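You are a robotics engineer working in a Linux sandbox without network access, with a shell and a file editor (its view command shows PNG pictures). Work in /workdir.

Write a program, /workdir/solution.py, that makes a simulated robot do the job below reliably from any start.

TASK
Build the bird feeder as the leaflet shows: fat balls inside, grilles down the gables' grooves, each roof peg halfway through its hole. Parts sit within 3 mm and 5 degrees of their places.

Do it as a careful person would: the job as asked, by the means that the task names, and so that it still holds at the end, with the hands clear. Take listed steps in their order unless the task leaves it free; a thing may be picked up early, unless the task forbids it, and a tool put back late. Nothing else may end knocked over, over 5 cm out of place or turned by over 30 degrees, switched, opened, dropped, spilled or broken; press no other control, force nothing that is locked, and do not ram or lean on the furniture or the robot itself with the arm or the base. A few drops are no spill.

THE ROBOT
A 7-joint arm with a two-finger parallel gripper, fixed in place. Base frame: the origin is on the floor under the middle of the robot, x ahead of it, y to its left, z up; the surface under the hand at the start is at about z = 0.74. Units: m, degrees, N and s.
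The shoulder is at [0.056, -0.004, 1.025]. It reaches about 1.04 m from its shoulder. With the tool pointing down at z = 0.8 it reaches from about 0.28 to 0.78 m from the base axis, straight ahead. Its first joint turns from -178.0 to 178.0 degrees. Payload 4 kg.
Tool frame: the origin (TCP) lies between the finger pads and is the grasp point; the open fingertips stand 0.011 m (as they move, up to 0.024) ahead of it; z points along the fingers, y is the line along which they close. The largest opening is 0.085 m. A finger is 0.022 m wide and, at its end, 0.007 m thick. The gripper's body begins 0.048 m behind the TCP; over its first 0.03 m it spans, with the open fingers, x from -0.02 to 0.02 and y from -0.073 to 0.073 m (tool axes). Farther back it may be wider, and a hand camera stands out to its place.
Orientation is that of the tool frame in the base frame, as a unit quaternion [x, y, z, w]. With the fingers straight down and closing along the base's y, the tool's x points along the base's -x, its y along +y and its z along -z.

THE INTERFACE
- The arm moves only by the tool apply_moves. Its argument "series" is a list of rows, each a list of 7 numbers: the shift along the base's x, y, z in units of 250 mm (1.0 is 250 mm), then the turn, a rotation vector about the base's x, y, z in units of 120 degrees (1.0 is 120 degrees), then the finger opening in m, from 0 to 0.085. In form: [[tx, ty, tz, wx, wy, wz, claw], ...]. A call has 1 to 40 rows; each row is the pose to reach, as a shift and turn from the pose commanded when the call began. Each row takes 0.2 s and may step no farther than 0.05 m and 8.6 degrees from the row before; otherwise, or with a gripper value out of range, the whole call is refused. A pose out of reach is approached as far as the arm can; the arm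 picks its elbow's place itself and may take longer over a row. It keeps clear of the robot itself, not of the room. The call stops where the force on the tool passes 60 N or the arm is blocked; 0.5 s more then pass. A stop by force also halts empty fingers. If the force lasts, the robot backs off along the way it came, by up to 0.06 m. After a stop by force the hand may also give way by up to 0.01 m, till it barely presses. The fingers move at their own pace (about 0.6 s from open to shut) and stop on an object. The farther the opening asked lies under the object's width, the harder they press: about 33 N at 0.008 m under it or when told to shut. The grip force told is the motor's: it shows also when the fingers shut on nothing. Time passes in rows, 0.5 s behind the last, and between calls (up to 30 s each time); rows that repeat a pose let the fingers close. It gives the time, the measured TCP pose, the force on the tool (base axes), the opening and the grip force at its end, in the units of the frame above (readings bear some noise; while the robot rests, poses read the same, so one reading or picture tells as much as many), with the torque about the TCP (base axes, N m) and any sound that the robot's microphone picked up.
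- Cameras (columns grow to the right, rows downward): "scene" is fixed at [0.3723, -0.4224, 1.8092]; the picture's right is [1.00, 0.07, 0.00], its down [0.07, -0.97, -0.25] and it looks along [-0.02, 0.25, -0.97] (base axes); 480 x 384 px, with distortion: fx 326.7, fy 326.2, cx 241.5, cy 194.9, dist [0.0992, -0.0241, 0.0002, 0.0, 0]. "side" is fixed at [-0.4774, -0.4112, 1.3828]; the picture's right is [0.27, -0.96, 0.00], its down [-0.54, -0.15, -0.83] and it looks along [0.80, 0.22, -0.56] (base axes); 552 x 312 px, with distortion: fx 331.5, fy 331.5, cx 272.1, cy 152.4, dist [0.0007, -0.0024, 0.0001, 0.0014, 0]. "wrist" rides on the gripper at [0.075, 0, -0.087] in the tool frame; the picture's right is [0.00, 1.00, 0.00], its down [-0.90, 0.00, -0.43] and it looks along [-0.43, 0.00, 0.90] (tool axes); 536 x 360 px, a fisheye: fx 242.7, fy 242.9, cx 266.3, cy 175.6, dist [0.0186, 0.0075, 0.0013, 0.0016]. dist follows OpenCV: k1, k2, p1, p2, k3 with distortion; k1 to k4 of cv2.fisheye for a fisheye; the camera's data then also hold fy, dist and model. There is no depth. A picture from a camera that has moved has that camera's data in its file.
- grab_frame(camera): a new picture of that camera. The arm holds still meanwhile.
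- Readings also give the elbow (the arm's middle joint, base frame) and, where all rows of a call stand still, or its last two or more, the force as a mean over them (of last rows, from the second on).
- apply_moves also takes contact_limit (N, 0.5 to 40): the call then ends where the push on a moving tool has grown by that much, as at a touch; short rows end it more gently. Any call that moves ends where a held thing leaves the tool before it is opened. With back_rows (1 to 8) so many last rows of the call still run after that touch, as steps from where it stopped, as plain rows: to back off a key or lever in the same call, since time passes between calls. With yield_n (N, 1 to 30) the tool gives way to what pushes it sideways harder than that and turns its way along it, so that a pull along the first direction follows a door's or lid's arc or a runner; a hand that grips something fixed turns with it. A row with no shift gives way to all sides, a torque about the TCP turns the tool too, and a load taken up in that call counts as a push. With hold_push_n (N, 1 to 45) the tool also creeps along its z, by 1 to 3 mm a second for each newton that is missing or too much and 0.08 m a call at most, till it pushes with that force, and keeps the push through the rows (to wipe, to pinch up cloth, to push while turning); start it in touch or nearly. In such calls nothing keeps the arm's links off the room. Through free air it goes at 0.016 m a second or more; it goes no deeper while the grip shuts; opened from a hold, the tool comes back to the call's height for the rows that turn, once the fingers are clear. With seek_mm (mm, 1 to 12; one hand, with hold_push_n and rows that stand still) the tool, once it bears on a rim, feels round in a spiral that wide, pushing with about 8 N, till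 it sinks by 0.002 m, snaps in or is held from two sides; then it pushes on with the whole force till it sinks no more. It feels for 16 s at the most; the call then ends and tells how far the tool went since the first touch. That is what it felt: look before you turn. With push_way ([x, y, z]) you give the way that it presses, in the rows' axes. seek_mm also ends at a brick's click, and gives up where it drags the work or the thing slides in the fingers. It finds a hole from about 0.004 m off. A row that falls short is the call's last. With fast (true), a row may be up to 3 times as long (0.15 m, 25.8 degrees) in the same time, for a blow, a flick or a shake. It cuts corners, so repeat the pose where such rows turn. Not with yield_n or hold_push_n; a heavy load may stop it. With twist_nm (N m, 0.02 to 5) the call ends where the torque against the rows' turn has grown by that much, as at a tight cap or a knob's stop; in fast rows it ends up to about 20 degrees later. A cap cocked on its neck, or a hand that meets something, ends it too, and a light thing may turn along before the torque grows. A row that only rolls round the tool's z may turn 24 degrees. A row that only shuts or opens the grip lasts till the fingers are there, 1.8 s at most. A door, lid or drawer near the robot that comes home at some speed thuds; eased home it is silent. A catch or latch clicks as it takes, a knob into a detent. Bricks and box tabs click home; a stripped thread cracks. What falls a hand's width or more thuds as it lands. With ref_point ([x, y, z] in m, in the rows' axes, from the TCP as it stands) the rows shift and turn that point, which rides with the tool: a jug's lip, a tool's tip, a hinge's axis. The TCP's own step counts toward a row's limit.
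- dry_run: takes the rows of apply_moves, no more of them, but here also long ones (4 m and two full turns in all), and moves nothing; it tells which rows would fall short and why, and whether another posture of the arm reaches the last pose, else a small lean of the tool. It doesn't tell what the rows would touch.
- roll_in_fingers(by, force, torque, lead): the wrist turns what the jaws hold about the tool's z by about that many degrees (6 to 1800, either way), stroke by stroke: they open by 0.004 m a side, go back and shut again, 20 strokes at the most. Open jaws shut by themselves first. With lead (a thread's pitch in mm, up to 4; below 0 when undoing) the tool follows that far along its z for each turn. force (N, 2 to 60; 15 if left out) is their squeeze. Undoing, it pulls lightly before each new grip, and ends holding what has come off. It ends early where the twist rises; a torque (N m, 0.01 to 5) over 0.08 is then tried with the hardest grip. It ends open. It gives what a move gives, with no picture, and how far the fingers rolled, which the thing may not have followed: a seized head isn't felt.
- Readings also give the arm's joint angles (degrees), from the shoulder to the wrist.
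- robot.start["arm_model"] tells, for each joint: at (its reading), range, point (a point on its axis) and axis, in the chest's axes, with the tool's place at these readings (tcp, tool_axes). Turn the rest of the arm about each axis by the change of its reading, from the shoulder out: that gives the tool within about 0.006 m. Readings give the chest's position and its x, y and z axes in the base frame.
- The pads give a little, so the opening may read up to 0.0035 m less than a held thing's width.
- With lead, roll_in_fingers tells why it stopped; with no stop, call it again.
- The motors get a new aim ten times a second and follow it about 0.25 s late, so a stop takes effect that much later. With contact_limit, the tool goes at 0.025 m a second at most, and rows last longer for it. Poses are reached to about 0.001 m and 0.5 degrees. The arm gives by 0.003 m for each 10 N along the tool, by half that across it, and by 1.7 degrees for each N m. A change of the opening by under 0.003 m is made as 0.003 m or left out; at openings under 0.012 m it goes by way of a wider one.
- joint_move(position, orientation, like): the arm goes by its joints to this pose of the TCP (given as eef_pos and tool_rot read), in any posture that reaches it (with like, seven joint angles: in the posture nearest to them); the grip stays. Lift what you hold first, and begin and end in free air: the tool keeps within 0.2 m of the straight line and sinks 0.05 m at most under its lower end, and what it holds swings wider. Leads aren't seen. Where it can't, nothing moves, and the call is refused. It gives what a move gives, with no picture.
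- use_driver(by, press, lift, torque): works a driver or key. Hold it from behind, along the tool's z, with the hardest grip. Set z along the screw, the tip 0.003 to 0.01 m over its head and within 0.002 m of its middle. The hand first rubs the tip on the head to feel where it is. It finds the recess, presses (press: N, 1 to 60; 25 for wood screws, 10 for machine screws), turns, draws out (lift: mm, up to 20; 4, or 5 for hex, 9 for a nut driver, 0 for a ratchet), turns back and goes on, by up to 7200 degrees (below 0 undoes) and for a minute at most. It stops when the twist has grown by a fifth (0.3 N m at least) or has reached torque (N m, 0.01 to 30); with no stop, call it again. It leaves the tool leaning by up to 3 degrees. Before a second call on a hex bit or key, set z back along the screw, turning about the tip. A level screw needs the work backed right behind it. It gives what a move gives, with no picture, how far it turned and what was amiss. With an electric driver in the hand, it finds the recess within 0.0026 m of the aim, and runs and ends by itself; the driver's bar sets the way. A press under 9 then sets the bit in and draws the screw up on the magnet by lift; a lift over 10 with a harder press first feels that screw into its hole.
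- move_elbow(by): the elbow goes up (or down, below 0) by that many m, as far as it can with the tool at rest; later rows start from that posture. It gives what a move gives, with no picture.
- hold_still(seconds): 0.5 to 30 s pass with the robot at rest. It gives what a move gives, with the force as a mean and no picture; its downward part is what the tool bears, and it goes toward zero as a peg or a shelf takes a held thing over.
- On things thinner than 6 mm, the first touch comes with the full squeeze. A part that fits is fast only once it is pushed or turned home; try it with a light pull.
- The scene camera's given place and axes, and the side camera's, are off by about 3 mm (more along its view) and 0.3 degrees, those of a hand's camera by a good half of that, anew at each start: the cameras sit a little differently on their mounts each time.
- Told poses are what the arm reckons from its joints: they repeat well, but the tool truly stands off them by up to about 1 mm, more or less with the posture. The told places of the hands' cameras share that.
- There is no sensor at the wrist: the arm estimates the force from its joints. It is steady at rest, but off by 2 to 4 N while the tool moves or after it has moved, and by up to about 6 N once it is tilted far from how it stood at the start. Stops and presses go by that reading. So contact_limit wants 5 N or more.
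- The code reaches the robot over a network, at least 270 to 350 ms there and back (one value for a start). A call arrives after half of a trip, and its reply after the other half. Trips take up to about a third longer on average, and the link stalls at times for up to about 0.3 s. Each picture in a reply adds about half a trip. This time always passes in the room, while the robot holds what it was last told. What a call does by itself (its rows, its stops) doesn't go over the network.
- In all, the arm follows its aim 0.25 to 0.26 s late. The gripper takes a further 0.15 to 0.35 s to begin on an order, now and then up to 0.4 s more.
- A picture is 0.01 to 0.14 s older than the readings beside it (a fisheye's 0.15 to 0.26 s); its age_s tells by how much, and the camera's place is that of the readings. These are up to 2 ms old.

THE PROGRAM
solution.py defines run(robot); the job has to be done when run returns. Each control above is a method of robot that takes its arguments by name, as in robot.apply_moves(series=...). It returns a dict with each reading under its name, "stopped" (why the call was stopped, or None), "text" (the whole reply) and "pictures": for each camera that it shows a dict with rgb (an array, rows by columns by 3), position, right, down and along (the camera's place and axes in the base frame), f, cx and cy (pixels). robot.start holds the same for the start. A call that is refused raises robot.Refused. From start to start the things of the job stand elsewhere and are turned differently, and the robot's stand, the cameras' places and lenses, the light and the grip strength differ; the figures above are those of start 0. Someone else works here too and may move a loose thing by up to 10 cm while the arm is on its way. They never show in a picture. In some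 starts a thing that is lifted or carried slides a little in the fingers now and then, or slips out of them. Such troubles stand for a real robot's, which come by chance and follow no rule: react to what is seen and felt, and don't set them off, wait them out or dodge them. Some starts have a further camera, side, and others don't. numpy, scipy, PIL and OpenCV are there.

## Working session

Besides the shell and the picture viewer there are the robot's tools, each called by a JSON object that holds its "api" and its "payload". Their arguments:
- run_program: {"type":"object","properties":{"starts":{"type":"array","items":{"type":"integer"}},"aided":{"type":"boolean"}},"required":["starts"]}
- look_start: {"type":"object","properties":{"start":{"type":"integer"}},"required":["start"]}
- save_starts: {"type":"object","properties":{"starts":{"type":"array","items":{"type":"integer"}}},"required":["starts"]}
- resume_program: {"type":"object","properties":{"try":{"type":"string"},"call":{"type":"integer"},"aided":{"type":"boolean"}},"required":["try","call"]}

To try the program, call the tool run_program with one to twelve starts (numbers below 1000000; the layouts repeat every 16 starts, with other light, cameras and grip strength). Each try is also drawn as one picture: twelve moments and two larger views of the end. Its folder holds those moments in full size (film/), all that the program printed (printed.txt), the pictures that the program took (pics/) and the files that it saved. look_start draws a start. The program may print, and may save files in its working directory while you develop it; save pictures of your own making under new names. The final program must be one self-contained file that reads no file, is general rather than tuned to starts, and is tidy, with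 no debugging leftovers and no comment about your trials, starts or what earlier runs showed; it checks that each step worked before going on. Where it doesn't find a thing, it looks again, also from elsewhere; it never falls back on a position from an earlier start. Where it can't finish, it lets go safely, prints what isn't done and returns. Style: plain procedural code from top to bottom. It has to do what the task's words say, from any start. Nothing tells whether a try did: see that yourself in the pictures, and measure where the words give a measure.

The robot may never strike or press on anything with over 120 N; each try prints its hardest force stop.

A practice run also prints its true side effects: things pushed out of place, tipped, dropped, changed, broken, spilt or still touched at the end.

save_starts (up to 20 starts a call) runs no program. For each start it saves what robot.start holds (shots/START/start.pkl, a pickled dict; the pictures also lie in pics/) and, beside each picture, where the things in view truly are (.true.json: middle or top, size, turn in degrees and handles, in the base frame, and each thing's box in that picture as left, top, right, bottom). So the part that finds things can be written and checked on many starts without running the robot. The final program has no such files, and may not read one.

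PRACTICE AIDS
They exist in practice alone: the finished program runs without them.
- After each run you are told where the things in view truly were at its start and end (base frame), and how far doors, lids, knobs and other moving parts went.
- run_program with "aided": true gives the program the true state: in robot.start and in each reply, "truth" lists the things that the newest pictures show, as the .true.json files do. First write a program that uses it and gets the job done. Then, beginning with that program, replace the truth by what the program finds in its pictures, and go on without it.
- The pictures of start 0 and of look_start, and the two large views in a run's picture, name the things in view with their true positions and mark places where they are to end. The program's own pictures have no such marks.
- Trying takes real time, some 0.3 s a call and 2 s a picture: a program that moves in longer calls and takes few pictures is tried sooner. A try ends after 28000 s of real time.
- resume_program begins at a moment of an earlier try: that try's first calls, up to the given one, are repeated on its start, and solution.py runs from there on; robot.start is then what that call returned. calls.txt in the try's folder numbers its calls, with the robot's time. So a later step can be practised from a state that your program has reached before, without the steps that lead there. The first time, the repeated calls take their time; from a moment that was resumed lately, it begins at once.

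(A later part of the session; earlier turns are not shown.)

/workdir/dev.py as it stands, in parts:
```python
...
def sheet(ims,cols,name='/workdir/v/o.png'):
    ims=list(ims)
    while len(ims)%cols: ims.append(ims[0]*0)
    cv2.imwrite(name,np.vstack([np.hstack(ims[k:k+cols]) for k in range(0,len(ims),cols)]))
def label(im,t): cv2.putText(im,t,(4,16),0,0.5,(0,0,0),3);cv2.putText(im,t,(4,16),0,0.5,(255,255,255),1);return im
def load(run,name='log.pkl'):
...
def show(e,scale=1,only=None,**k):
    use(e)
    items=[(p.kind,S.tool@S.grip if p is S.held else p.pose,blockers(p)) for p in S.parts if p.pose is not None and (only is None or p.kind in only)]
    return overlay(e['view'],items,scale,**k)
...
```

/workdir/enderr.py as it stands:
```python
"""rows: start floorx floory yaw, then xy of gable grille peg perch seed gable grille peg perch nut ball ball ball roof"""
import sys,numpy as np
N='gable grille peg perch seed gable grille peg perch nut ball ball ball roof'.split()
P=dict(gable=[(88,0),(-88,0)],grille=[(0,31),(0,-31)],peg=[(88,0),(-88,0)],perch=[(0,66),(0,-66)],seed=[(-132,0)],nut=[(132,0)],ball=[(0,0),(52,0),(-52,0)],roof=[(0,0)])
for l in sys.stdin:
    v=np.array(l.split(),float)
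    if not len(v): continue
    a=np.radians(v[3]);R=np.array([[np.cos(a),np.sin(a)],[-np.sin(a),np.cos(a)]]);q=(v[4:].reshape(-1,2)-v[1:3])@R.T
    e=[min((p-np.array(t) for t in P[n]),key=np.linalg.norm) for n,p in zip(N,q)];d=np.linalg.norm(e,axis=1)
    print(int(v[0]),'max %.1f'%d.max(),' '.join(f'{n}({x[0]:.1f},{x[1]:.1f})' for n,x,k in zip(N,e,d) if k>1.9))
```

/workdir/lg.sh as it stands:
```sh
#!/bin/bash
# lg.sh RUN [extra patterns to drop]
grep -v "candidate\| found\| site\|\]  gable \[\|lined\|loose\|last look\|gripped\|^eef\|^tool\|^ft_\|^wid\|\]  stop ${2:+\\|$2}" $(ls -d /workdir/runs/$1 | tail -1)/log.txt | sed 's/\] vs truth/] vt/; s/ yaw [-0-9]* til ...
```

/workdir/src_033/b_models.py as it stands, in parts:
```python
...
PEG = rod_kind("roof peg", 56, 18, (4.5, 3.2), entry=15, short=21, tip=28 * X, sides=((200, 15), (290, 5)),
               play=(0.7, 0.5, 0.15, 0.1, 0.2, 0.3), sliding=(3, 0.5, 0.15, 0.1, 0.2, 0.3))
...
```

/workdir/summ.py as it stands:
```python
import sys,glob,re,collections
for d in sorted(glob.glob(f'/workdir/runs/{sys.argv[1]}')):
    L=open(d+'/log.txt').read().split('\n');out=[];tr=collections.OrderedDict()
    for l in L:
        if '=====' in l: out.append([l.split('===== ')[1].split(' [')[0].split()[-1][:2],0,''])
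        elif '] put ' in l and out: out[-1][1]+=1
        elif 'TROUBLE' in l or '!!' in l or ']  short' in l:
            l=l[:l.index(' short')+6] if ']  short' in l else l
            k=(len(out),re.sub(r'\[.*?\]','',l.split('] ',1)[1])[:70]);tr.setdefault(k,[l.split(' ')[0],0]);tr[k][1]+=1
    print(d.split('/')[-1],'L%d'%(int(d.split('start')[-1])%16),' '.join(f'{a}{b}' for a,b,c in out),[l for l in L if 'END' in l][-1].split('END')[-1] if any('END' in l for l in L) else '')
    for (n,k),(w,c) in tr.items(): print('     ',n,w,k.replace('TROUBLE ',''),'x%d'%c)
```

{"api": "run_program", "payload": {"starts": [2004,2005,2006,2007,2008,2009,2010,2011,2012,2013,2014,2015]}}

```text
start 2004: the program ran to its end; ended at 1136 s after 537 calls; force stops 0; side effects: none; picture: runs/033_start2004/film.png
truly, at the start (base frame, m): green gable middle [0.792, -0.12, 0.832], turned -135.0 degrees; wire grille middle [0.706, -0.072, 0.792], turned -135.0 degrees; short roof peg middle [0.383, -0.246, 0.767], turned -135.0 degrees; long perch middle [0.498, -0.131, 0.767], turned -135.0 degrees; sunflower seed cup middle [0.699, 0.095, 0.761], turned 47.0 degrees; green gable middle [0.742, -0.17, 0.832], turned 45.0 degrees; wire grille middle [0.668, -0.033, 0.792], turned -135.0 degrees; short roof peg middle [0.351, -0.214, 0.767], turned -135.0 degrees; long perch middle [0.467, -0.099, 0.767], turned -135.0 degrees; peanut cup middle [0.574, 0.017, 0.767], turned -21.0 degrees; fat ball middle [0.293, -0.279, 0.781], turned -135.0 degrees; fat ball middle [0.216, -0.3, 0.776], turned 124.0 degrees; fat ball middle [0.135, -0.482, 0.764], turned -107.0 degrees; red feeder roof middle [0.306, -0.48, 0.78], turned 42.0 degrees; joinery board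 middle [0.499, -0.251, 0.759], turned -135.0 degrees; feeder floor middle [0.538, -0.29, 0.776], turned -135.0 degrees
truly, at the end (base frame, m): green gable middle [0.476, -0.352, 0.839], turned -135.0 degrees; wire grille middle [0.561, -0.311, 0.816], turned -135.0 degrees; short roof peg middle [0.599, -0.229, 0.9], turned -135.0 degrees; long perch middle [0.584, -0.336, 0.793], turned 45.0 degrees; sunflower seed cup middle [0.631, -0.196, 0.781], turned -146.0 degrees; green gable middle [0.6, -0.228, 0.838], turned 45.0 degrees; wire grille middle [0.517, -0.268, 0.816], turned 45.0 degrees; short roof peg middle [0.476, -0.353, 0.9], turned -135.0 degrees; long perch middle [0.491, -0.243, 0.793], turned -135.0 degrees; peanut cup middle [0.444, -0.383, 0.781], turned -45.0 degrees; fat ball middle [0.537, -0.29, 0.797], turned 165.0 degrees; fat ball middle [0.574, -0.253, 0.797], turned -162.0 degrees; fat ball middle [0.501, -0.327, 0.797], turned 144.0 degrees; red feeder roof middle [0.538, -0.29, 0.884], turned 45.0 degrees; joinery board middle [0.499, -0.251, 0.759], turned -135.0 degrees; feeder floor middle [0.538, -0.29, 0.776], turned -135.0 degrees
The feeder is built.

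start 2005: the program ran to its end; ended at 1083 s after 551 calls; force stops 0; side effects: none; picture: runs/033_start2005/film.png
truly, at the start (base frame, m): green gable middle [0.495, 0.375, 0.832], turned -90.0 degrees; wire grille middle [0.4, 0.349, 0.792], turned -90.0 degrees; short roof peg middle [0.295, -0.003, 0.767], turned -90.0 degrees; long perch middle [0.295, 0.16, 0.767], turned -90.0 degrees; sunflower seed cup middle [0.265, 0.455, 0.763], turned 133.0 degrees; green gable middle [0.495, 0.305, 0.832], turned 90.0 degrees; wire grille middle [0.345, 0.349, 0.792], turned -90.0 degrees; short roof peg middle [0.25, -0.003, 0.767], turned -90.0 degrees; long perch middle [0.25, 0.16, 0.767], turned -90.0 degrees; peanut cup middle [0.177, 0.298, 0.76], turned 102.0 degrees; fat ball middle [0.255, -0.09, 0.781], turned -90.0 degrees; fat ball middle [0.218, -0.283, 0.776], turned 29.0 degrees; fat ball middle [0.39, -0.319, 0.764], turned 8.0 degrees; red feeder roof middle [0.425, -0.2, 0.78], turned 0.0 degrees
truly, at the end (base frame, m): green gable middle [0.435, -0.012, 0.839], turned -90.0 degrees; wire grille middle [0.466, 0.077, 0.816], turned 90.0 degrees; short roof peg middle [0.435, 0.163, 0.9], turned 90.0 degrees; long perch middle [0.501, 0.074, 0.793], turned -90.0 degrees; sunflower seed cup middle [0.434, 0.207, 0.781], turned -66.0 degrees; green gable middle [0.435, 0.164, 0.838], turned 90.0 degrees; wire grille middle [0.404, 0.077, 0.816], turned -90.0 degrees; short roof peg middle [0.435, -0.012, 0.9], turned -90.0 degrees; long perch middle [0.369, 0.075, 0.793], turned -90.0 degrees; peanut cup middle [0.436, -0.057, 0.781], turned -108.0 degrees; fat ball middle [0.435, 0.075, 0.797], turned -44.0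 degrees; fat ball middle [0.435, 0.023, 0.797], turned -90.0 degrees; fat ball middle [0.435, 0.127, 0.797], turned 37.0 degrees; red feeder roof middle [0.435, 0.075, 0.884], turned 90.0 degrees; joinery board middle [0.38, 0.075, 0.759], turned -90.0 degrees; feeder floor middle [0.435, 0.075, 0.776], turned -90.0 degrees
The feeder is built.

start 2006: the program ran to its end; ended at 1109 s after 544 calls; force stops 0; side effects: none; picture: runs/033_start2006/film.png
truly, at the start (base frame, m): green gable middle [0.686, -0.085, 0.832], turned -135.0 degrees; wire grille middle [0.6, -0.036, 0.792], turned -135.0 degrees; short roof peg middle [0.277, -0.211, 0.767], turned -135.0 degrees; long perch middle [0.392, -0.096, 0.767], turned -135.0 degrees; sunflower seed cup middle [0.715, 0.008, 0.761], turned -92.0 degrees; green gable middle [0.636, -0.134, 0.832], turned 45.0 degrees; wire grille middle [0.561, 0.003, 0.792], turned -135.0 degrees; short roof peg middle [0.245, -0.179, 0.767], turned -135.0 degrees; long perch middle [0.361, -0.064, 0.767], turned -135.0 degrees; peanut cup middle [0.499, 0.008, 0.767], turned -68.0 degrees; fat ball middle [0.187, -0.244, 0.781], turned -135.0 degrees; fat ball middle [0.131, -0.301, 0.781], turned -135.0 degrees; fat ball middle [-0.054, -0.399, 0.764], turned -164.0 degrees; red feeder roof middle [0.23, -0.442, 0.78], turned -45.0 degrees; feeder floor middle [0.431, -0.255, 0.776], turned -135.0 degrees; bird feeder leaflet middle [0.534, -0.484, 0.873], turned -135.0 degrees
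truly, at the end (base frame, m): green gable middle [0.37, -0.317, 0.839], turned -135.0 degrees; wire grille middle [0.455, -0.276, 0.816], turned -135.0 degrees; short roof peg middle [0.494, -0.193, 0.9], turned -135.0 degrees; long perch middle [0.479, -0.301, 0.793], turned -135.0 degrees; sunflower seed cup middle [0.526, -0.162, 0.781], turned 74.0 degrees; green gable middle [0.494, -0.193, 0.838], turned 45.0 degrees; wire grille middle [0.411, -0.232, 0.816], turned -135.0 degrees; short roof peg middle [0.37, -0.317, 0.9], turned -135.0 degrees; long perch middle [0.386, -0.208, 0.793], turned -135.0 degrees; peanut cup middle [0.339, -0.348, 0.781], turned 76.0 degrees; fat ball middle [0.431, -0.255, 0.797], turned -75.0 degrees; fat ball middle [0.468, -0.218, 0.797], turned -1.0 degrees; fat ball middle [0.395, -0.292, 0.797], turned 58.0 degrees; red feeder roof middle [0.433, -0.255, 0.884], turned -135.0 degrees; joinery board middle [0.393, -0.216, 0.759], turned -135.0 degrees; feeder floor middle [0.432, -0.255, 0.776], turned -135.0 degrees
The feeder is built.

start 2007: the program ran to its end; ended at 1081 s after 562 calls; force stops 0; side effects: none; picture: runs/033_start2007/film.png
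truly, at the start (base frame, m): green gable middle [0.651, -0.191, 0.832], turned -135.0 degrees; wire grille middle [0.565, -0.142, 0.792], turned -135.0 degrees; short roof peg middle [0.242, -0.317, 0.767], turned -135.0 degrees; long perch middle [0.357, -0.202, 0.767], turned -135.0 degrees; sunflower seed cup middle [0.453, 0.002, 0.767], turned -42.0 degrees; green gable middle [0.601, -0.24, 0.832], turned 45.0 degrees; wire grille middle [0.526, -0.103, 0.792], turned -135.0 degrees; short roof peg middle [0.21, -0.285, 0.767], turned -135.0 degrees; long perch middle [0.325, -0.17, 0.767], turned -135.0 degrees; peanut cup middle [0.267, -0.15, 0.761], turned 173.0 degrees; fat ball middle [-0.047, -0.483, 0.764], turned 113.0 degrees; fat ball middle [0.095, -0.407, 0.781], turned -135.0 degrees; fat ball middle [0.039, -0.463, 0.781], turned -135.0 degrees; red feeder roof middle [0.194, -0.548, 0.78], turned -45.0 degrees; feeder floor middle [0.396, -0.361, 0.776], turned -135.0 degrees; joinery board middle [0.357, -0.322, 0.759], turned -135.0 degrees
truly, at the end (base frame, m): green gable middle [0.334, -0.422, 0.839], turned -135.0 degrees; wire grille middle [0.418, -0.381, 0.816], turned 45.0 degrees; short roof peg middle [0.458, -0.298, 0.9], turned -135.0 degrees; long perch middle [0.443, -0.407, 0.793], turned -135.0 degrees; sunflower seed cup middle [0.49, -0.267, 0.781], turned 78.0 degrees; green gable middle [0.458, -0.298, 0.838], turned 45.0 degrees; wire grille middle [0.375, -0.338, 0.816], turned -135.0 degrees; short roof peg middle [0.333, -0.423, 0.9], turned -135.0 degrees; long perch middle [0.35, -0.313, 0.793], turned 45.0 degrees; peanut cup middle [0.303, -0.453, 0.781], turned 98.0 degrees; fat ball middle [0.359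, -0.397, 0.797], turned 8.0 degrees; fat ball middle [0.396, -0.361, 0.797], turned -75.0 degrees; fat ball middle [0.433, -0.324, 0.797], turned -15.0 degrees; red feeder roof middle [0.397, -0.36, 0.884], turned 45.0 degrees; joinery board middle [0.357, -0.322, 0.759], turned -135.0 degrees; feeder floor middle [0.396, -0.361, 0.776], turned -135.0 degrees
The feeder is built.

start 2008: the program ran to its end; ended at 1288 s after 619 calls; force stops 0; side effects: none; picture: runs/033_start2008/film.png
truly, at the start (base frame, m): green gable middle [0.827, -0.085, 0.832], turned -135.0 degrees; wire grille middle [0.742, -0.036, 0.792], turned -135.0 degrees; short roof peg middle [0.419, -0.211, 0.767], turned -135.0 degrees; long perch middle [0.534, -0.096, 0.767], turned -135.0 degrees; sunflower seed cup middle [0.865, -0.01, 0.763], turned 136.0 degrees; green gable middle [0.778, -0.135, 0.832], turned 45.0 degrees; wire grille middle [0.703, 0.003, 0.792], turned -135.0 degrees; short roof peg middle [0.387, -0.179, 0.767], turned -135.0 degrees; long perch middle [0.502, -0.064, 0.767], turned -135.0 degrees; peanut cup middle [0.512, 0.024, 0.761], turned 27.0 degrees; fat ball middle [0.329, -0.244, 0.781], turned -135.0 degrees; fat ball middle [0.272, -0.301, 0.781], turned -135.0 degrees; fat ball middle [0.199, -0.397, 0.776], turned 41.0 degrees; red feeder roof middle [0.371, -0.442, 0.78], turned -45.0 degrees; joinery board middle [0.534, -0.216, 0.759], turned -135.0 degrees; feeder floor middle [0.573, -0.255, 0.776], turned -135.0 degrees
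truly, at the end (base frame, m): green gable middle [0.511, -0.316, 0.839], turned -135.0 degrees; wire grille middle [0.596, -0.276, 0.816], turned 45.0 degrees; short roof peg middle [0.511, -0.317, 0.9], turned -135.0 degrees; long perch middle [0.62, -0.3, 0.793], turned -135.0 degrees; sunflower seed cup middle [0.667, -0.16, 0.781], turned -158.0 degrees; green gable middle [0.636, -0.192, 0.838], turned 45.0 degrees; wire grille middle [0.552, -0.232, 0.816], turned -135.0 degrees; short roof peg middle [0.636, -0.192, 0.9], turned 45.0 degrees; long perch middle [0.526, -0.208, 0.793], turned -135.0 degrees; peanut cup middle [0.48, -0.347, 0.781], turned -48.0 degrees; fat ball middle [0.573, -0.255, 0.797], turned -90.0 degrees; fat ball middle [0.61, -0.218, 0.797], turned -1.0 degrees; fat ball middle [0.536, -0.291, 0.797], turned 57.0 degrees; red feeder roof middle [0.574, -0.255, 0.884], turned 45.0 degrees; joinery board middle [0.534, -0.216, 0.759], turned -135.0 degrees; feeder floor middle [0.573, -0.255, 0.776], turned -135.0 degrees
The feeder is built.

start 2009: the program ran to its end; ended at 1086 s after 538 calls; force stops 0; side effects: none; picture: runs/033_start2009/film.png
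truly, at the start (base frame, m): green gable middle [0.595, 0.375, 0.832], turned -90.0 degrees; wire grille middle [0.5, 0.349, 0.792], turned -90.0 degrees; short roof peg middle [0.395, -0.003, 0.767], turned -90.0 degrees; long perch middle [0.395, 0.16, 0.767], turned -90.0 degrees; sunflower seed cup middle [0.3, 0.441, 0.763], turned -91.0 degrees; green gable middle [0.595, 0.305, 0.832], turned 90.0 degrees; wire grille middle [0.445, 0.349, 0.792], turned -90.0 degrees; short roof peg middle [0.35, -0.003, 0.767], turned -90.0 degrees; long perch middle [0.35, 0.16, 0.767], turned -90.0 degrees; peanut cup middle [0.296, 0.124, 0.761], turned 171.0 degrees; fat ball middle [0.355, -0.09, 0.781], turned -90.0 degrees; fat ball middle [0.31, -0.159, 0.776], turned 101.0 degrees; fat ball middle [0.302, -0.333, 0.764], turned 123.0 degrees; red feeder roof middle [0.482, -0.237, 0.78], turned -5.0 degrees; feeder floor middle [0.535, 0.075, 0.776], turned -90.0 degrees; joinery board middle [0.48, 0.075, 0.759], turned -90.0 degrees
truly, at the end (base frame, m): green gable middle [0.534, -0.012, 0.839], turned -90.0 degrees; wire grille middle [0.566, 0.077, 0.816], turned -90.0 degrees; short roof peg middle [0.535, 0.163, 0.9], turned -90.0 degrees; long perch middle [0.6, 0.075, 0.793], turned -90.0 degrees; sunflower seed cup middle [0.535, 0.207, 0.781], turned 52.0 degrees; green gable middle [0.535, 0.164, 0.838], turned 90.0 degrees; wire grille middle [0.504, 0.077, 0.816], turned -90.0 degrees; short roof peg middle [0.534, -0.013, 0.9], turned -90.0 degrees; long perch middle [0.469, 0.076, 0.793], turned -90.0 degrees; peanut cup middle [0.535, -0.056, 0.781], turned 99.0 degrees; fat ball middle [0.535, 0.075, 0.797], turned -150.0 degrees;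 fat ball middle [0.535, 0.127, 0.797], turned 176.0 degrees; fat ball middle [0.535, 0.023, 0.797], turned 17.0 degrees; red feeder roof middle [0.534, 0.076, 0.884], turned 90.0 degrees; joinery board middle [0.48, 0.075, 0.759], turned -90.0 degrees; feeder floor middle [0.535, 0.075, 0.776], turned -90.0 degrees
The feeder is built.

start 2010: the program ran to its end; ended at 1056 s after 508 calls; force stops 0; side effects: none; picture: runs/033_start2010/film.png
truly, at the start (base frame, m): green gable middle [0.545, 0.375, 0.832], turned -90.0 degrees; wire grille middle [0.45, 0.349, 0.792], turned -90.0 degrees; short roof peg middle [0.345, -0.003, 0.767], turned -90.0 degrees; long perch middle [0.345, 0.16, 0.767], turned -90.0 degrees; sunflower seed cup middle [0.297, 0.429, 0.767], turned 94.0 degrees; green gable middle [0.545, 0.305, 0.832], turned 90.0 degrees; wire grille middle [0.395, 0.349, 0.792], turned -90.0 degrees; short roof peg middle [0.3, -0.003, 0.767], turned -90.0 degrees; long perch middle [0.3, 0.16, 0.767], turned -90.0 degrees; peanut cup middle [0.235, 0.155, 0.755], turned 166.0 degrees; fat ball middle [0.305, -0.09, 0.781], turned -90.0 degrees; fat ball middle [0.305, -0.17, 0.781], turned -90.0 degrees; fat ball middle [0.242, -0.375, 0.764], turned -104.0 degrees; red feeder roof middle [0.475, -0.2, 0.78], turned 0.0 degrees; feeder floor middle [0.485, 0.075, 0.776], turned -90.0 degrees; bird feeder leaflet middle [0.737, 0.043, 0.873], turned -91.0 degrees
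truly, at the end (base frame, m): green gable middle [0.485, -0.012, 0.839], turned -90.0 degrees; wire grille middle [0.516, 0.077, 0.816], turned -90.0 degrees; short roof peg middle [0.485, 0.163, 0.9], turned 90.0 degrees; long perch middle [0.551, 0.075, 0.793], turned -90.0 degrees; sunflower seed cup middle [0.486, 0.207, 0.781], turned 166.0 degrees; green gable middle [0.485, 0.164, 0.838], turned 90.0 degrees; wire grille middle [0.454, 0.077, 0.816], turned -90.0 degrees; short roof peg middle [0.485, -0.012, 0.9], turned 90.0 degrees; long perch middle [0.419, 0.075, 0.793], turned -90.0 degrees; peanut cup middle [0.485, -0.056, 0.781], turned 98.0 degrees; fat ball middle [0.485, 0.075, 0.797], turned -15.0 degrees; fat ball middle [0.485, 0.127, 0.797], turned 44.0 degrees; fat ball middle [0.485, 0.023, 0.797], turned 137.0 degrees; red feeder roof middle [0.485, 0.077, 0.884], turned 90.0 degrees; joinery board middle [0.43, 0.075, 0.759], turned -90.0 degrees; feeder floor middle [0.485, 0.075, 0.776], turned -90.0 degrees
The feeder is built.

start 2011: the program ran to its end; ended at 1156 s after 575 calls; force stops 0; side effects: none; picture: runs/033_start2011/film.png
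truly, at the start (base frame, m): green gable middle [0.495, 0.425, 0.832], turned -90.0 degrees; wire grille middle [0.4, 0.399, 0.792], turned -90.0 degrees; short roof peg middle [0.295, 0.047, 0.767], turned -90.0 degrees; long perch middle [0.295, 0.21, 0.767], turned -90.0 degrees; sunflower seed cup middle [0.199, 0.437, 0.762], turned -119.0 degrees; green gable middle [0.495, 0.355, 0.832], turned 90.0 degrees; wire grille middle [0.345, 0.399, 0.792], turned -90.0 degrees; short roof peg middle [0.25, 0.047, 0.767], turned -90.0 degrees; long perch middle [0.25, 0.21, 0.767], turned -90.0 degrees; peanut cup middle [0.453, 0.475, 0.767], turned -21.0 degrees; fat ball middle [0.255, -0.04, 0.781], turned -90.0 degrees; fat ball middle [0.255, -0.12, 0.781], turned -90.0 degrees; fat ball middle [0.193, -0.251, 0.764], turned -35.0 degrees; red feeder roof middle [0.425, -0.15, 0.78], turned 0.0 degrees; bird feeder leaflet middle [0.675, 0.054, 0.873], turned -91.0 degrees; feeder floor middle [0.435, 0.125, 0.776], turned -90.0 degrees
truly, at the end (base frame, m): green gable middle [0.436, 0.037, 0.838], turned -90.0 degrees; wire grille middle [0.467, 0.127, 0.816], turned -90.0 degrees; short roof peg middle [0.435, 0.214, 0.9], turned -90.0 degrees; long perch middle [0.502, 0.126, 0.793], turned -90.0 degrees; sunflower seed cup middle [0.435, 0.256, 0.781], turned -51.0 degrees; green gable middle [0.435, 0.214, 0.838], turned 90.0 degrees; wire grille middle [0.404, 0.127, 0.816], turned -90.0 degrees; short roof peg middle [0.436, 0.036, 0.9], turned 90.0 degrees; long perch middle [0.369, 0.126, 0.793], turned -90.0 degrees; peanut cup middle [0.435, -0.006, 0.781], turned -56.0 degrees; fat ball middle [0.435, 0.125, 0.797], turned -31.0 degrees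; fat ball middle [0.435, 0.177, 0.797], turned 41.0 degrees; fat ball middle [0.435, 0.073, 0.797], turned -171.0 degrees; red feeder roof middle [0.435, 0.125, 0.884], turned 90.0 degrees; joinery board middle [0.38, 0.125, 0.759], turned -90.0 degrees; feeder floor middle [0.435, 0.125, 0.776], turned -90.0 degrees
The feeder is built.

start 2012: the program ran to its end; ended at 1047 s after 521 calls; force stops 0; side effects: none; picture: runs/033_start2012/film.png
truly, at the start (base frame, m): green gable middle [0.686, -0.156, 0.832], turned -135.0 degrees; wire grille middle [0.6, -0.107, 0.792], turned -135.0 degrees; short roof peg middle [0.277, -0.281, 0.767], turned -135.0 degrees; long perch middle [0.392, -0.166, 0.767], turned -135.0 degrees; sunflower seed cup middle [0.574, 0.018, 0.767], turned -155.0 degrees; green gable middle [0.636, -0.205, 0.832], turned 45.0 degrees; wire grille middle [0.561, -0.068, 0.792], turned -135.0 degrees; short roof peg middle [0.245, -0.25, 0.767], turned -135.0 degrees; long perch middle [0.361, -0.134, 0.767], turned -135.0 degrees; peanut cup middle [0.483, 0.058, 0.763], turned 38.0 degrees; fat ball middle [0.187, -0.315, 0.781], turned -135.0 degrees; fat ball middle [0.131, -0.371, 0.781], turned -135.0 degrees; fat ball middle [0.074, -0.428, 0.781], turned -135.0 degrees; red feeder roof middle [0.23, -0.513, 0.78], turned -45.0 degrees
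truly, at the end (base frame, m): green gable middle [0.368, -0.387, 0.838], turned -135.0 degrees; wire grille middle [0.454, -0.346, 0.816], turned -135.0 degrees; short roof peg middle [0.493, -0.263, 0.9], turned -135.0 degrees; long perch middle [0.478, -0.372, 0.793], turned -135.0 degrees; sunflower seed cup middle [0.524, -0.232, 0.781], turned 97.0 degrees; green gable middle [0.494, -0.262, 0.839], turned 45.0 degrees; wire grille middle [0.41, -0.302, 0.816], turned -135.0 degrees; short roof peg middle [0.368, -0.387, 0.9], turned -135.0 degrees; long perch middle [0.385, -0.278, 0.793], turned -135.0 degrees; peanut cup middle [0.338, -0.418, 0.781], turned -24.0 degrees; fat ball middle [0.431, -0.325, 0.797], turned -75.0 degrees; fat ball middle [0.468, -0.289, 0.797], turned -1.0 degrees; fat ball middle [0.394, -0.362, 0.797], turned -164.0 degrees; red feeder roof middle [0.43, -0.324, 0.884], turned 45.0 degrees; joinery board middle [0.393, -0.287, 0.759], turned -135.0 degrees; feeder floor middle [0.431, -0.325, 0.776], turned -135.0 degrees
The feeder is built.

start 2013: the program ran to its end; ended at 1069 s after 518 calls; force stops 0; side effects: none; picture: runs/033_start2013/film.png
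truly, at the start (base frame, m): green gable middle [0.721, -0.12, 0.832], turned -135.0 degrees; wire grille middle [0.636, -0.071, 0.792], turned -135.0 degrees; short roof peg middle [0.313, -0.246, 0.767], turned -135.0 degrees; long perch middle [0.428, -0.131, 0.767], turned -135.0 degrees; sunflower seed cup middle [0.563, 0.105, 0.767], turned 131.0 degrees; green gable middle [0.672, -0.17, 0.832], turned 45.0 degrees; wire grille middle [0.597, -0.033, 0.792], turned -135.0 degrees; short roof peg middle [0.281, -0.214, 0.767], turned -135.0 degrees; long perch middle [0.396, -0.099, 0.767], turned -135.0 degrees; peanut cup middle [0.735, -0.049, 0.767], turned 14.0 degrees; fat ball middle [0.275, -0.327, 0.776], turned -145.0 degrees; fat ball middle [0.166, -0.336, 0.781], turned -135.0 degrees; fat ball middle [0.053, -0.392, 0.776], turned 104.0 degrees; red feeder roof middle [0.265, -0.477, 0.78], turned -45.0 degrees; joinery board middle [0.428, -0.251, 0.759], turned -135.0 degrees; feeder floor middle [0.467, -0.29, 0.776], turned -135.0 degrees
truly, at the end (base frame, m): green gable middle [0.404, -0.352, 0.839], turned -135.0 degrees; wire grille middle [0.489, -0.311, 0.816], turned -135.0 degrees; short roof peg middle [0.53, -0.227, 0.9], turned -135.0 degrees; long perch middle [0.513, -0.337, 0.793], turned -135.0 degrees; sunflower seed cup middle [0.561, -0.197, 0.781], turned -169.0 degrees; green gable middle [0.529, -0.227, 0.838], turned 45.0 degrees; wire grille middle [0.446, -0.267, 0.816], turned -135.0 degrees; short roof peg middle [0.405, -0.351, 0.9], turned -135.0 degrees; long perch middle [0.42, -0.243, 0.793], turned -135.0 degrees; peanut cup middle [0.374, -0.384, 0.781], turned 14.0 degrees; fat ball middle [0.467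, -0.29, 0.797], turned -137.0 degrees; fat ball middle [0.503, -0.253, 0.797], turned -16.0 degrees; fat ball middle [0.43, -0.327, 0.797], turned 119.0 degrees; red feeder roof middle [0.466, -0.29, 0.884], turned 45.0 degrees; joinery board middle [0.428, -0.251, 0.759], turned -135.0 degrees; feeder floor middle [0.467, -0.29, 0.776], turned -135.0 degrees
The feeder is built.

start 2014: the program ran to its end; ended at 1182 s after 583 calls; force stops 0; side effects: none; picture: runs/033_start2014/film.png
truly, at the start (base frame, m): green gable middle [0.757, -0.085, 0.832], turned -135.0 degrees; wire grille middle [0.671, -0.036, 0.792], turned -135.0 degrees; short roof peg middle [0.348, -0.211, 0.767], turned -135.0 degrees; long perch middle [0.463, -0.096, 0.767], turned -135.0 degrees; sunflower seed cup middle [0.56, 0.075, 0.767], turned 52.0 degrees; green gable middle [0.707, -0.134, 0.832], turned 45.0 degrees; wire grille middle [0.632, 0.003, 0.792], turned -135.0 degrees; short roof peg middle [0.316, -0.179, 0.767], turned -135.0 degrees; long perch middle [0.431, -0.064, 0.767], turned -135.0 degrees; peanut cup middle [0.428, 0.007, 0.762], turned -160.0 degrees; fat ball middle [0.258, -0.244, 0.781], turned -135.0 degrees; fat ball middle [0.201, -0.301, 0.781], turned -135.0 degrees; fat ball middle [0.145, -0.357, 0.781], turned -135.0 degrees; red feeder roof middle [0.3, -0.442, 0.78], turned -45.0 degrees; boiled egg middle [0.127, -0.523, 0.772], turned -135.0 degrees; pepper shaker middle [0.064, -0.46, 0.769], turned -135.0 degrees
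truly, at the end (base frame, m): green gable middle [0.44, -0.316, 0.839], turned -136.0 degrees; wire grille middle [0.525, -0.275, 0.816], turned -135.0 degrees; short roof peg middle [0.564, -0.192, 0.9], turned -135.0 degrees; long perch middle [0.549, -0.301, 0.793], turned -135.0 degrees; sunflower seed cup middle [0.596, -0.161, 0.781], turned -177.0 degrees; green gable middle [0.564, -0.192, 0.838], turned 45.0 degrees; wire grille middle [0.481, -0.231, 0.816], turned 45.0 degrees; short roof peg middle [0.439, -0.316, 0.9], turned -135.0 degrees; long perch middle [0.456, -0.208, 0.793], turned -135.0 degrees; peanut cup middle [0.409, -0.347, 0.781], turned 124.0 degrees; fat ball middle [0.502, -0.255, 0.797], turned -90.0 degrees; fat ball middle [0.539, -0.218, 0.797], turned -1.0 degrees; fat ball middle [0.465, -0.291, 0.797], turned 164.0 degrees; red feeder roof middle [0.502, -0.254, 0.884], turned 45.0 degrees; joinery board middle [0.463, -0.216, 0.759], turned -135.0 degrees; feeder floor middle [0.502, -0.255, 0.776], turned -135.0 degrees
The feeder is built.

start 2015: the program ran to its end; ended at 1180 s after 564 calls; force stops 0; side effects: none; picture: runs/033_start2015/film.png
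truly, at the start (base frame, m): green gable middle [0.686, -0.085, 0.832], turned -135.0 degrees; wire grille middle [0.6, -0.036, 0.792], turned -135.0 degrees; short roof peg middle [0.277, -0.211, 0.767], turned -135.0 degrees; long perch middle [0.392, -0.095, 0.767], turned -135.0 degrees; sunflower seed cup middle [0.704, -0.011, 0.767], turned -24.0 degrees; green gable middle [0.636, -0.134, 0.832], turned 45.0 degrees; wire grille middle [0.561, 0.003, 0.792], turned -135.0 degrees; short roof peg middle [0.245, -0.179, 0.767], turned -135.0 degrees; long perch middle [0.361, -0.064, 0.767], turned -135.0 degrees; peanut cup middle [0.742, -0.076, 0.767], turned -113.0 degrees; fat ball middle [0.187, -0.244, 0.781], turned -135.0 degrees; fat ball middle [0.131, -0.301, 0.781], turned -135.0 degrees; fat ball middle [0.035, -0.34, 0.776], turned 111.0 degrees; red feeder roof middle [0.23, -0.442, 0.78], turned -45.0 degrees; boiled egg middle [0.057, -0.523, 0.772], turned -135.0 degrees; small honey pot middle [0.124, -0.59, 0.766], turned -135.0 degrees
truly, at the end (base frame, m): green gable middle [0.369, -0.317, 0.838], turned -135.0 degrees; wire grille middle [0.454, -0.276, 0.816], turned 45.0 degrees; short roof peg middle [0.494, -0.191, 0.9], turned -135.0 degrees; long perch middle [0.478, -0.302, 0.793], turned -135.0 degrees; sunflower seed cup middle [0.525, -0.162, 0.781], turned 84.0 degrees; green gable middle [0.494, -0.192, 0.838], turned 45.0 degrees; wire grille middle [0.411, -0.232, 0.816], turned 45.0 degrees; short roof peg middle [0.369, -0.317, 0.9], turned -135.0 degrees; long perch middle [0.385, -0.208, 0.793], turned 45.0 degrees; fat ball middle [0.431, -0.255, 0.797], turned -60.0 degrees; fat ball middle [0.468, -0.218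, 0.797], turned -1.0 degrees; fat ball middle [0.395, -0.291, 0.797], turned 6.0 degrees; red feeder roof middle [0.431, -0.254, 0.884], turned -135.0 degrees; joinery board middle [0.393, -0.216, 0.759], turned -135.0 degrees; feeder floor middle [0.432, -0.255, 0.776], turned -135.0 degrees
The feeder is built.
```

```bash
cd /workdir; python enderr.py <<'EOF'
2004 538 -290 -135 476 -352 561 -311 599 -229 584 -336 631 -196 600 -228 517 -268 476 -353 491 -243 444 -383 537 -290 574 -253 501 -327 538 -290
2005 435 75 -90 435 -12 466 77 435 163 501 74 434 207 435 164 404 77 435 -12 369 75 436 -57 435 75 435 23 435 127 435 75
2006 432 -255 -135 370 -317 455 -276 494 -193 479 -301 526 -162 494 -193 411 -232 370 -317 386 -208 339 -348 431 -255 468 -218 395 -292 433 -255
2007 396 -361 -135 334 -422 418 -381 458 -298 443 -407 490 -267 458 -298 375 -338 333 -423 350 -313 303 -453 359 -397 396 -361 433 -324 397 -360
2008 573 -255 -135 511 -316 596 -276 511 -317 620 -300 667 -160 636 -192 552 -232 636 -192 526 -208 480 -347 573 -255 610 -218 536 -291 574 -255
2009 535 75 -90 534 -12 566 77 535 163 600 75 535 207 535 164 504 77 534 -13 469 76 535 -56 535 75 535 127 535 23 534 76
2010 485 75 -90 485 -12 516 77 485 163 551 75 486 207 485 164 454 77 485 -12 419 75 485 -56 485 75 485 127 485 23 485 77
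2011 435 125 -90 436 37 467 127 435 214 502 126 435 256 435 214 404 127 436 36 369 126 435 -6 435 125 435 177 435 73 435 125
2012 431 -325 -135 368 -387 454 -346 493 -263 478 -372 524 -232 494 -262 410 -302 368 -387 385 -278 338 -418 431 -325 468 -289 394 -362 430 -324
2013 467 -290 -135 404 -352 489 -311 530 -227 513 -337 561 -197 529 -227 446 -267 405 -351 420 -243 374 -384 467 -290 503 -253 430 -327 466 -290
2014 502 -255 -135 440 -316 525 -275 564 -192 549 -301 596 -161 564 -192 481 -231 439 -316 456 -208 409 -347 502 -255 539 -218 465 -291 502 -254
2015 432 -255 -135 369 -317 454 -276 494 -191 478 -302 525 -162 494 -192 411 -232 369 -317 385 -208 338.7 -348.3 431 -255 468 -218 395 -291 431 -254
EOF
python summ.py '033*' | cut -c1-150; grep "peanut" runs/033_start2015/log.txt | tail -4 | cut -c1-150
```

```text
2004 max 1.7 
2005 max 2.0 grille(-2.0,0.0) grille(-2.0,0.0)
2006 max 1.4 
2007 max 1.9 grille(-1.4,-1.3)
2008 max 1.8 
2009 max 2.0 grille(-2.0,0.0) grille(-2.0,0.0)
2010 max 2.0 grille(-2.0,0.0) grille(-2.0,0.0) roof(-2.0,0.0)
2011 max 2.2 grille(-2.0,1.0) grille(-2.0,0.0)
2012 max 1.4 
2013 max 1.4 
2014 max 2.3 grille(-2.1,-0.6) grille(-2.1,-0.8)
2015 max 1.8 
033_start2004 L4 ga1 ga2 ba1 ba1 ba1 pe1 pe1 cu1 cu1 gr1 gr1 ro1 pe1 pe1 pe0 pe0  real 1649 cpu 105 clock 1136.3
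033_start2005 L5 ga1 ga2 ba1 ba1 ba1 pe1 pe1 cu1 cu1 gr1 gr1 ro1 pe1 pe1 pe0 pe0  real 1543 cpu 98 clock 1082.5
033_start2006 L6 ga6 ga1 ba1 ba1 ba1 pe1 pe1 cu1 cu1 gr1 gr1 ro1 pe1 pe1 pe0 pe0  real 1597 cpu 101 clock 1108.7
033_start2007 L7 ga9 ga1 ba1 ba1 ba1 pe1 pe1 cu1 cu1 gr1 gr1 ro1 pe1 pe1 pe0 pe0  real 1570 cpu 100 clock 1080.6
033_start2008 L8 ga2 ga1 ba1 ba1 ba1 pe1 pe1 cu1 cu2 gr1 gr1 ro1 pe1 pe1 pe0 pe0  real 1808 cpu 131 clock 1288.0
      13 [442/118]  !! stopped in row 14: the held thing left the tool; the commanded pos x1
      13 [442/118]  short x1
      13 [442/118] stopped in row 14: the held thing left the tool; the commanded x1
      13 [465/125]  !! stopped in row 18: the held thing left the tool; the commanded pos x1
      14 [538/141] the roof peg isn't where it was x1
033_start2009 L9 ga2 ga3 ba1 ba1 ba1 pe1 pe1 cu1 cu1 gr1 gr1 ro1 pe1 pe1 pe0 pe0  real 1551 cpu 96 clock 1085.4
033_start2010 L10 ga1 ga1 ba1 ba1 ba1 pe1 pe1 cu1 cu1 gr1 gr1 ro1 pe1 pe1 pe0 pe0  real 1527 cpu 100 clock 1056.0
033_start2011 L11 ga3 ga1 ba1 ba1 ba1 pe1 pe1 cu1 cu6 gr1 gr1 ro1 pe1 pe1 pe0 pe0  real 1682 cpu 115 clock 1156.0
      11 [388/98]  !! stopped in row 9: the held thing left the tool; the commanded pose x1
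      11 [388/98]  short x1
      11 [388/98] stopped in row 9: the held thing left the tool; the commanded  x1
033_start2012 L12 ga1 ga2 ba1 ba1 ba1 pe1 pe1 cu1 cu1 gr1 gr1 ro3 pe1 pe1 pe0 pe0  real 1584 cpu 102 clock 1046.8
033_start2013 L13 ga1 ga2 ba1 ba1 ba1 pe1 pe1 cu1 cu1 gr1 gr1 ro2 pe1 pe1 pe0 pe0  real 1536 cpu 97 clock 1068.6
033_start2014 L14 ga6 ga2 ba1 ba1 ba1 pe1 pe1 cu1 cu1 gr1 gr1 ro1 pe1 pe1 pe0 pe0  real 1700 cpu 118 clock 1182.0
      12 [418/107]  !! stopped in row 5: the held thing left the tool; the commanded pose x1
      12 [418/107]  short x1
      12 [418/107] stopped in row 5: the held thing left the tool; the commanded  x1
      14 [509/131]  !! stopped in row 10: the held thing left the tool; the commanded pos x1
      14 [509/131]  short x1
      14 [509/131] stopped in row 10: the held thing left the tool; the commanded x1
033_start2015 L15 ga1 ga1 ba1 ba1 ba1 pe1 pe1 cu1 cu2 gr1 gr1 ro1 pe1 pe1 pe0 pe0  real 1595 cpu 101 clock 1179.4
[311/94] located peanut cup [-348.04 93.02 -8.72 0.  0.  0.09] 0.75 0.72 
[342/100] located peanut cup [129.49 -0.18 5.3 0.14 -0.04 -0.15] 0.74 0.76 
[342/100] FITTED peanut cup 0.3 0.0 
[554/152] LAST peanut cup [-0.7 -0.22 -0.12 0.01 0.01 0.01] 0.9 
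```

View /workdir/runs/033_start2015/film.png

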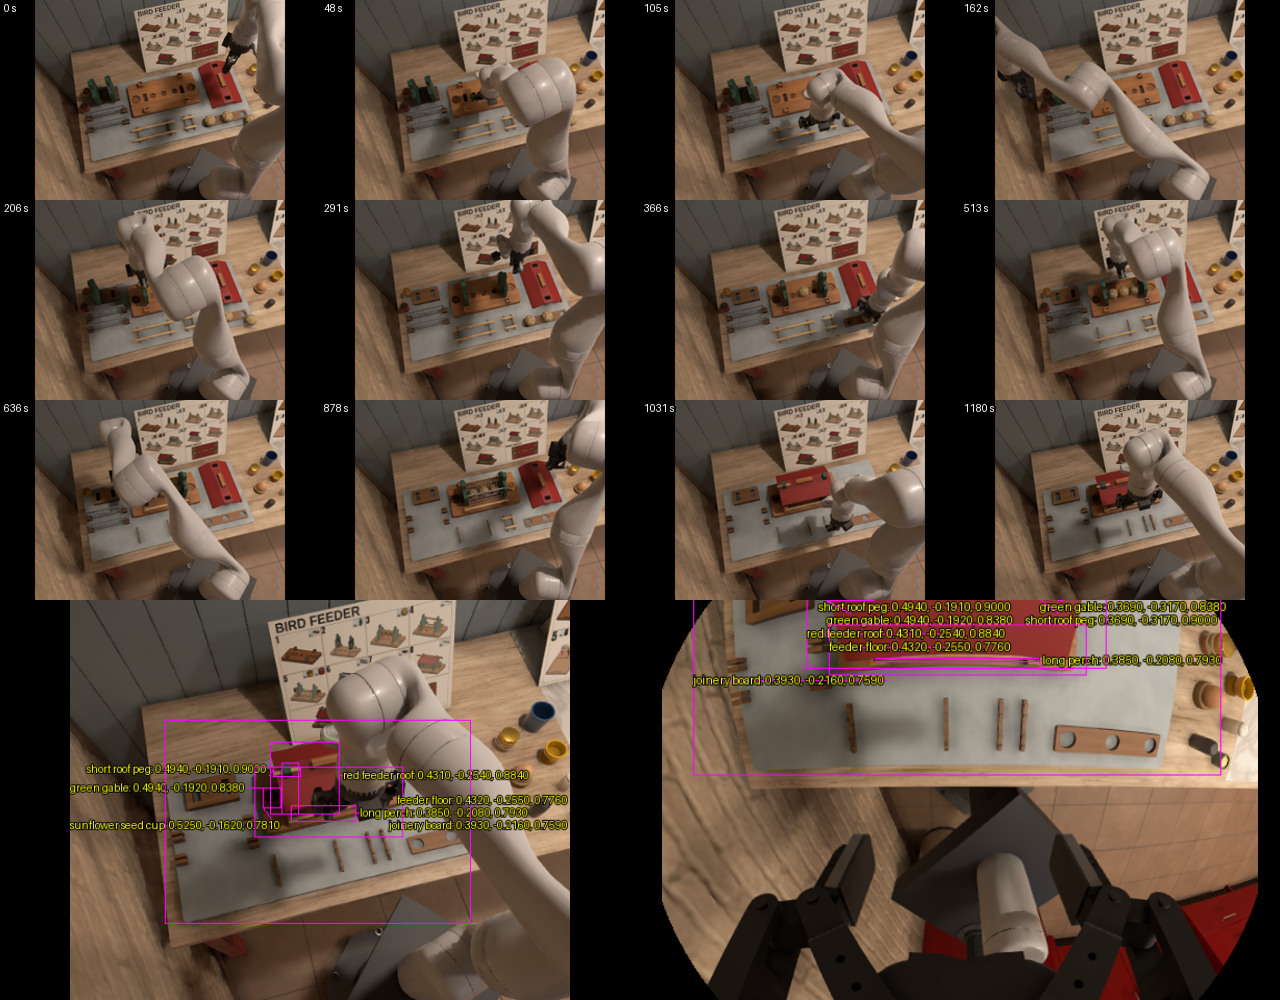

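```bash
cd /workdir && ./lg.sh 033_start2008 | awk '/===== roof peg/{p=1} p' | grep -v "FITTED\|unseen" | head -48; echo; ./lg.sh 033_start2011 | awk '/===== peanut/{p=1} /===== grille \[0. -31/{p=0} p' | head -50
```

```text
[431/115] ===== roof peg [-88. 0. 125.] call 431 real 1350 cpu 99 clock 886.6
[435/117] located roof peg [78.29 -139.48 -9.26 0.01 -0. -179.89] 0.75 0.78 
[435/117] plan 12.9 [180.11 -0. -4.] 26
[442/118]  !! stopped in row 14: the held thing left the tool; the commanded pose is now the measured one [] [0.2, -1.4, -0.1]
[442/118]  short [55.24 -38.03 -30.81 -0.41 1.02 -46.3] [-73.23 -88.68 152.41] [309.53 0.02 -1.04] [-18.9, 28.8, 2.4, 97.6, -3.8, 52.7, -28.5] [-17.98
[442/118] TROUBLE stopped in row 14: the held thing left the tool; the commanded pose is now the measured one
[454/123] located roof peg [-5.22 -90.46 -1.86 19.09 28.56 -97.63] 0.72 0.72 
[454/123] regrasp 148 47 9 28
[454/123] stand [-90. -190. -17. 0. 0. 0.] 10 27.9 [256.34 -28.9 3.66] [180. -0. 0.]
[462/125] grip [-1.42 -0.07 -0.03 0. -0.02 0.01] 0.25 [-5.52 0.03 -0.1 0.08 0.06 -0.09] 0.48 
[465/125]  !! stopped in row 18: the held thing left the tool; the commanded pose is now the measured one [] [0.2, -1.8, 0.8]
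[472/127] located roof peg [-90.26 -177.26 -28.98 0.  -0.  0.31] 0.49 0.56 
[472/127] regrasp 197 6 9 28
[472/127] stand [78.68 -185.16 -9.  0.  -0.  0.38] 56 89.7 [270.31 0.  0.] [270.38 0.  0.]
[480/129] grip [-1.01 -0.74 -0.03 -0.01 -0.03 0.22] 0.61 [-1.13 -0.53 0.07 -0.13 0.18 0.33] 0.61 
[490/131] located roof peg [78.31 -184.84 -9.27 0.  -0.  0.32] 0.74 0.77 
[490/131] plan 12.0 [180.32 -0. -0.] 26
[499/133] grip [-0.05 -0.06 -0.04 0. -0.05 0.06] 0.64 [0.04 -0.21 -0.25 0.21 -0.06 0.23] 0.67 
[501/134] grip [-0.04 -0.07 -0.05 0. -0.07 0.03] 0.63 [0.01 -0.03 -0.2 -0.1 -0.26 -0.07] 0.65 
[510/135] grip [-0.01 -0.06 -0.01 0. 0.01 -0.04] 0.59 [0.06 0. -0.21 -0.11 -0.02 -0.15] 0.6 
[510/135]  gives [0.62 0.23 -0.12] 
[512/135] put 0 -6.36 [6.28 0.09 0.6] [-0.07 0.22 0.38] [3.5, 0.7, -2.1] False False
[520/135] pushed 14.6 39.0 [1.15 -0.79 0.42 -0.01 0.12 -0.31] [0.0, -0.4, -0.9]
[525/137] located roof peg [-91.77 1.13 123.95 -0.04 -0.75 0.2] 0.73 0.66 
[525/137] DEPTH [-6.05 -4.58] 38.5 1
[529/137] pushed 5.0 38.5 [1.31 -1.43 -0.01 -0.13 -0.07 -0.12] [0.4, -1.2, -0.9]
[534/139] located roof peg [-87.44 1.18 123.87 -0.01 -0.34 -0.39] 0.75 0.78 
[534/139] DEPTH [-1.84 -0.25] 39.1 2
[534/139] ===== roof peg [88. 0. 125.] call 534 real 1616 cpu 120 clock 1109.9
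[538/141] located roof peg [68.69 -184.36 -8.94 -0.  0. 179.36] 0.07 0.04 
[538/141] TROUBLE the roof peg isn't where it was
[540/141]  off aim [-1.56 1.02 0.7 0.26 0.02 0.06] 2.0
[541/141]  elbow [5.7, 17.6, 37.7] [5.6, 17.6, 37.7] [0.35 0.21 -0.3 0. -0. 0.04] clock: 1124.4 eef_pos: [0.4126, -0.1533, 0.9564] tool_rot: [
[550/145]  elbow [-13.6, 35.2, 36.2] [-29.1, 32.0, 12.8] [0.35 0.03 -0.95 -0.06 0.01 0.27] clock: 1148.6 eef_pos: [0.4086, -0.1865, 0.8511] tool_rot: 
[551/146] located roof peg [77.75 -155.59 -9.64 0.  -0.  1.02] 0.71 0.65 
[551/146] plan 13.0 [181.02 -0. -0.] 26
[560/148] grip [-1.19 -0.1 -0.11 0. -0.16 0.05] 0.65 [-1.15 -0.18 -0.29 0.02 -0.31 0.28] 0.68 
[568/150]  gives [1.58 -0.29 0.11] 
[570/150] put 0 -6.46 [6.4 0.55 -0.29] [0.05 -0.17 0.13] [-1.7, -3.2, -2.7] False False
[578/150] pushed 16.4 39.0 [-0.72 0.32 0.63 -0.03 -0.24 -0.08] [-0.4, -1.2, -0.9]
[583/152] located roof peg [91.86 1.01 123.99 3.41 -0. -179.57] 0.74 0.7 
[583/152] DEPTH [-4.53 -3.35] 39.8 1
[587/152] pushed 3.6 39.8 [-0.35 0.63 0.61 0.14 0.16 -0.47] [-0.2, -2.2, -2.7]
[592/154] located roof peg [88.68 0.8 124.37 3.24 0.14 -179.42] 0.72 0.7 
[592/154] DEPTH [-1.35 -0.17] 39.7 2
[600/158] LAST sunflower seed cup [-1.63 -0.19 0.06 -0. -0.02 0.03] 0.7 
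[600/158] LAST peanut cup [-1.07 0.16 -0.02 0.02 0.02 -0.02] 0.91 
[600/158] ===== roof peg [-88. 0. 125.] call 600 real 1774 cpu 130 clock 1250.6

[288/77] ===== peanut cup [132. 0. 5.] call 288 real 979 cpu 79 clock 561.7
[292/79] located peanut cup [-350.39 15.32 -8.94 0.  0.  0.] 0.75 0.76 
[292/79] plan 18.4 [240. 25. -0.] 56
[301/81] grip [-0.25 0.02 -0.09 -0.01 -0.02 0.] 0.6 [-1.27 0.02 1.13 -0.77 0.05 -0.45] 0.61 
[303/82] grip [-0.23 0.06 -0.09 0. -0.03 -0.] 0.6 [-1.11 -0.03 0.91 -0.62 0.03 -0.46] 0.6 
[309/82] put 0 4.27 [0.76 -0.02 4.29] [0.05 0.21 -0.12] [-1.4, -0.9, -0.7] True False
[314/82] put 1 5.57 [-0.1 0.71 5.6] [-0.05 0.25 -0.2] [-1.5, -0.5, -1.3] True False
[317/82] put 2 4.17 [1.22 0.28 4.19] [0.04 0.19 -0.22] [-1.4, -0.4, -1.9] True False
[320/82] put 3 4.07 [0.7 0. 4.09] [0.04 0.19 -0.22] [-0.5, 0.2, -1.5] True False
[327/82] put 4 5.77 [-0.24 -0.2 5.79] [0.04 0.19 -0.22] [-0.3, -0.5, -1.5] True False
[330/83] grip [-0.23 0.07 -0.09 0. -0.03 -0.] 0.58 [-1.15 0.03 0.95 -0.51 -0.01 -0.4] 0.58 
[335/84] grip [-0.13 0.12 -0.08 0. 0.02 -0.] 0.59 [-2.46 -0.13 2.52 -0.41 -0.56 0.32] 0.59 
[336/84] put 5 -3.97 [-0.13 0.14 -3.97] [0.09 0.16 0.19] [0.4, -0.1, -2.2] False False
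[344/86] located peanut cup [131.43 -3.59 4.47 0.07 -0.04 -0.13] 0.71 0.72 
[344/86] FITTED peanut cup 0.2 0.0 
[344/86] ===== grille [0. 31. 40.] call 344 real 1096 cpu 83 clock 650.6
[349/88] located grille [-275.15 -37.87 14.84 0.02 0.  -0.11] 0.54 0.63 
[349/88] plan 1.8 [359.89 -0.  0.02] 20
[358/90]  swing -0.75 0000000000000047999999999987310000000000
[358/90]  swung [-0.63 0. -0.82 0. -0.75 0.] 
[360/91] grip [-0. -0.17 -0. 0.17 -0. 0.02] 0.3 [-0. -0.17 -0. 0.17 -0. 0.02] 0 
[362/92] grip [-0. -0.04 -0. -0.01 -0. 0.04] 0.37 [-0. -0.04 -0. -0.01 -0. 0.04] 0 
[367/93]  swing 0.75 0000000000000000038999999999999999997300
[370/93] put 0 3.89 [-1.63 0.39 3.96] [0.35 -0.14 0.06] [-0.2, -1.3, -0.3] False False
[377/95] located grille [-0.55 29.39 39.83 0.09 -0.04 -0.16] 0.59 0.75 
[377/95] FITTED grille 1.8 0.0 
[377/95]  splay 0.3 ['', '']
```

```bash
cd /workdir && grep -n "" runs/033_start2008/log.txt | awk -F'[][/]' '$2>=462 && $2<=490' | grep -v "site\|gable" | cut -d: -f2- | cut -c1-170; cat > t_x.py <<'EOF'
from dev import *
L=load('033_start2008');E=[e for e in L if 461<=e['call']<=490 and 'view' in e]
ims=[]
for e in E[:6]:
    ims.append(label(show(e,1,only=[PEG]),str(e['call'])))
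sheet(ims,3)
EOF
python t_x.py
```

```text
[462/125] grip [-1.42 -0.07 -0.03 0. -0.02 0.01] 0.25 [-5.52 0.03 -0.1 0.08 0.06 -0.09] 0.48 
[465/125]  !! stopped in row 18: the held thing left the tool; the commanded pose is now the measured one [] [0.2, -1.8, 0.8]
[472/127]  loose [-92.28 -176.8 -26.02 -0.01 0.09 -0.02] 0.54 plain 0.49
[472/127] located roof peg [-90.26 -177.26 -28.98 0.  -0.  0.31] 0.49 0.56 
[472/127] regrasp 197 6 9 28
[472/127] stand [78.68 -185.16 -9.  0.  -0.  0.38] 56 89.7 [270.31 0.  0.] [270.38 0.  0.]
[474/128] last look [1.7 -0.93 1.63 -0. -0.02 0.06] 0.49 
[477/128] gripped 56.0 21.0 [1.26 -1.72 -2.7 -0.11 -0.06 -0.15]
[480/129] grip [-1.01 -0.74 -0.03 -0.01 -0.03 0.22] 0.61 [-1.13 -0.53 0.07 -0.13 0.18 0.33] 0.61 
[483/129]  stop stopped in row 18: the of 18 limit 7 [-0.7, -0.7, 0.6] [0.0, -0.04, 0.08]
[490/131]  loose [78.31 -184.8 -9.04 -0.08 -1.97 0.47] 0.76 plain 0.74
[490/131] located roof peg [78.31 -184.84 -9.27 0.  -0.  0.32] 0.74 0.77 
[490/131] plan 12.0 [180.32 -0. -0.] 26
```

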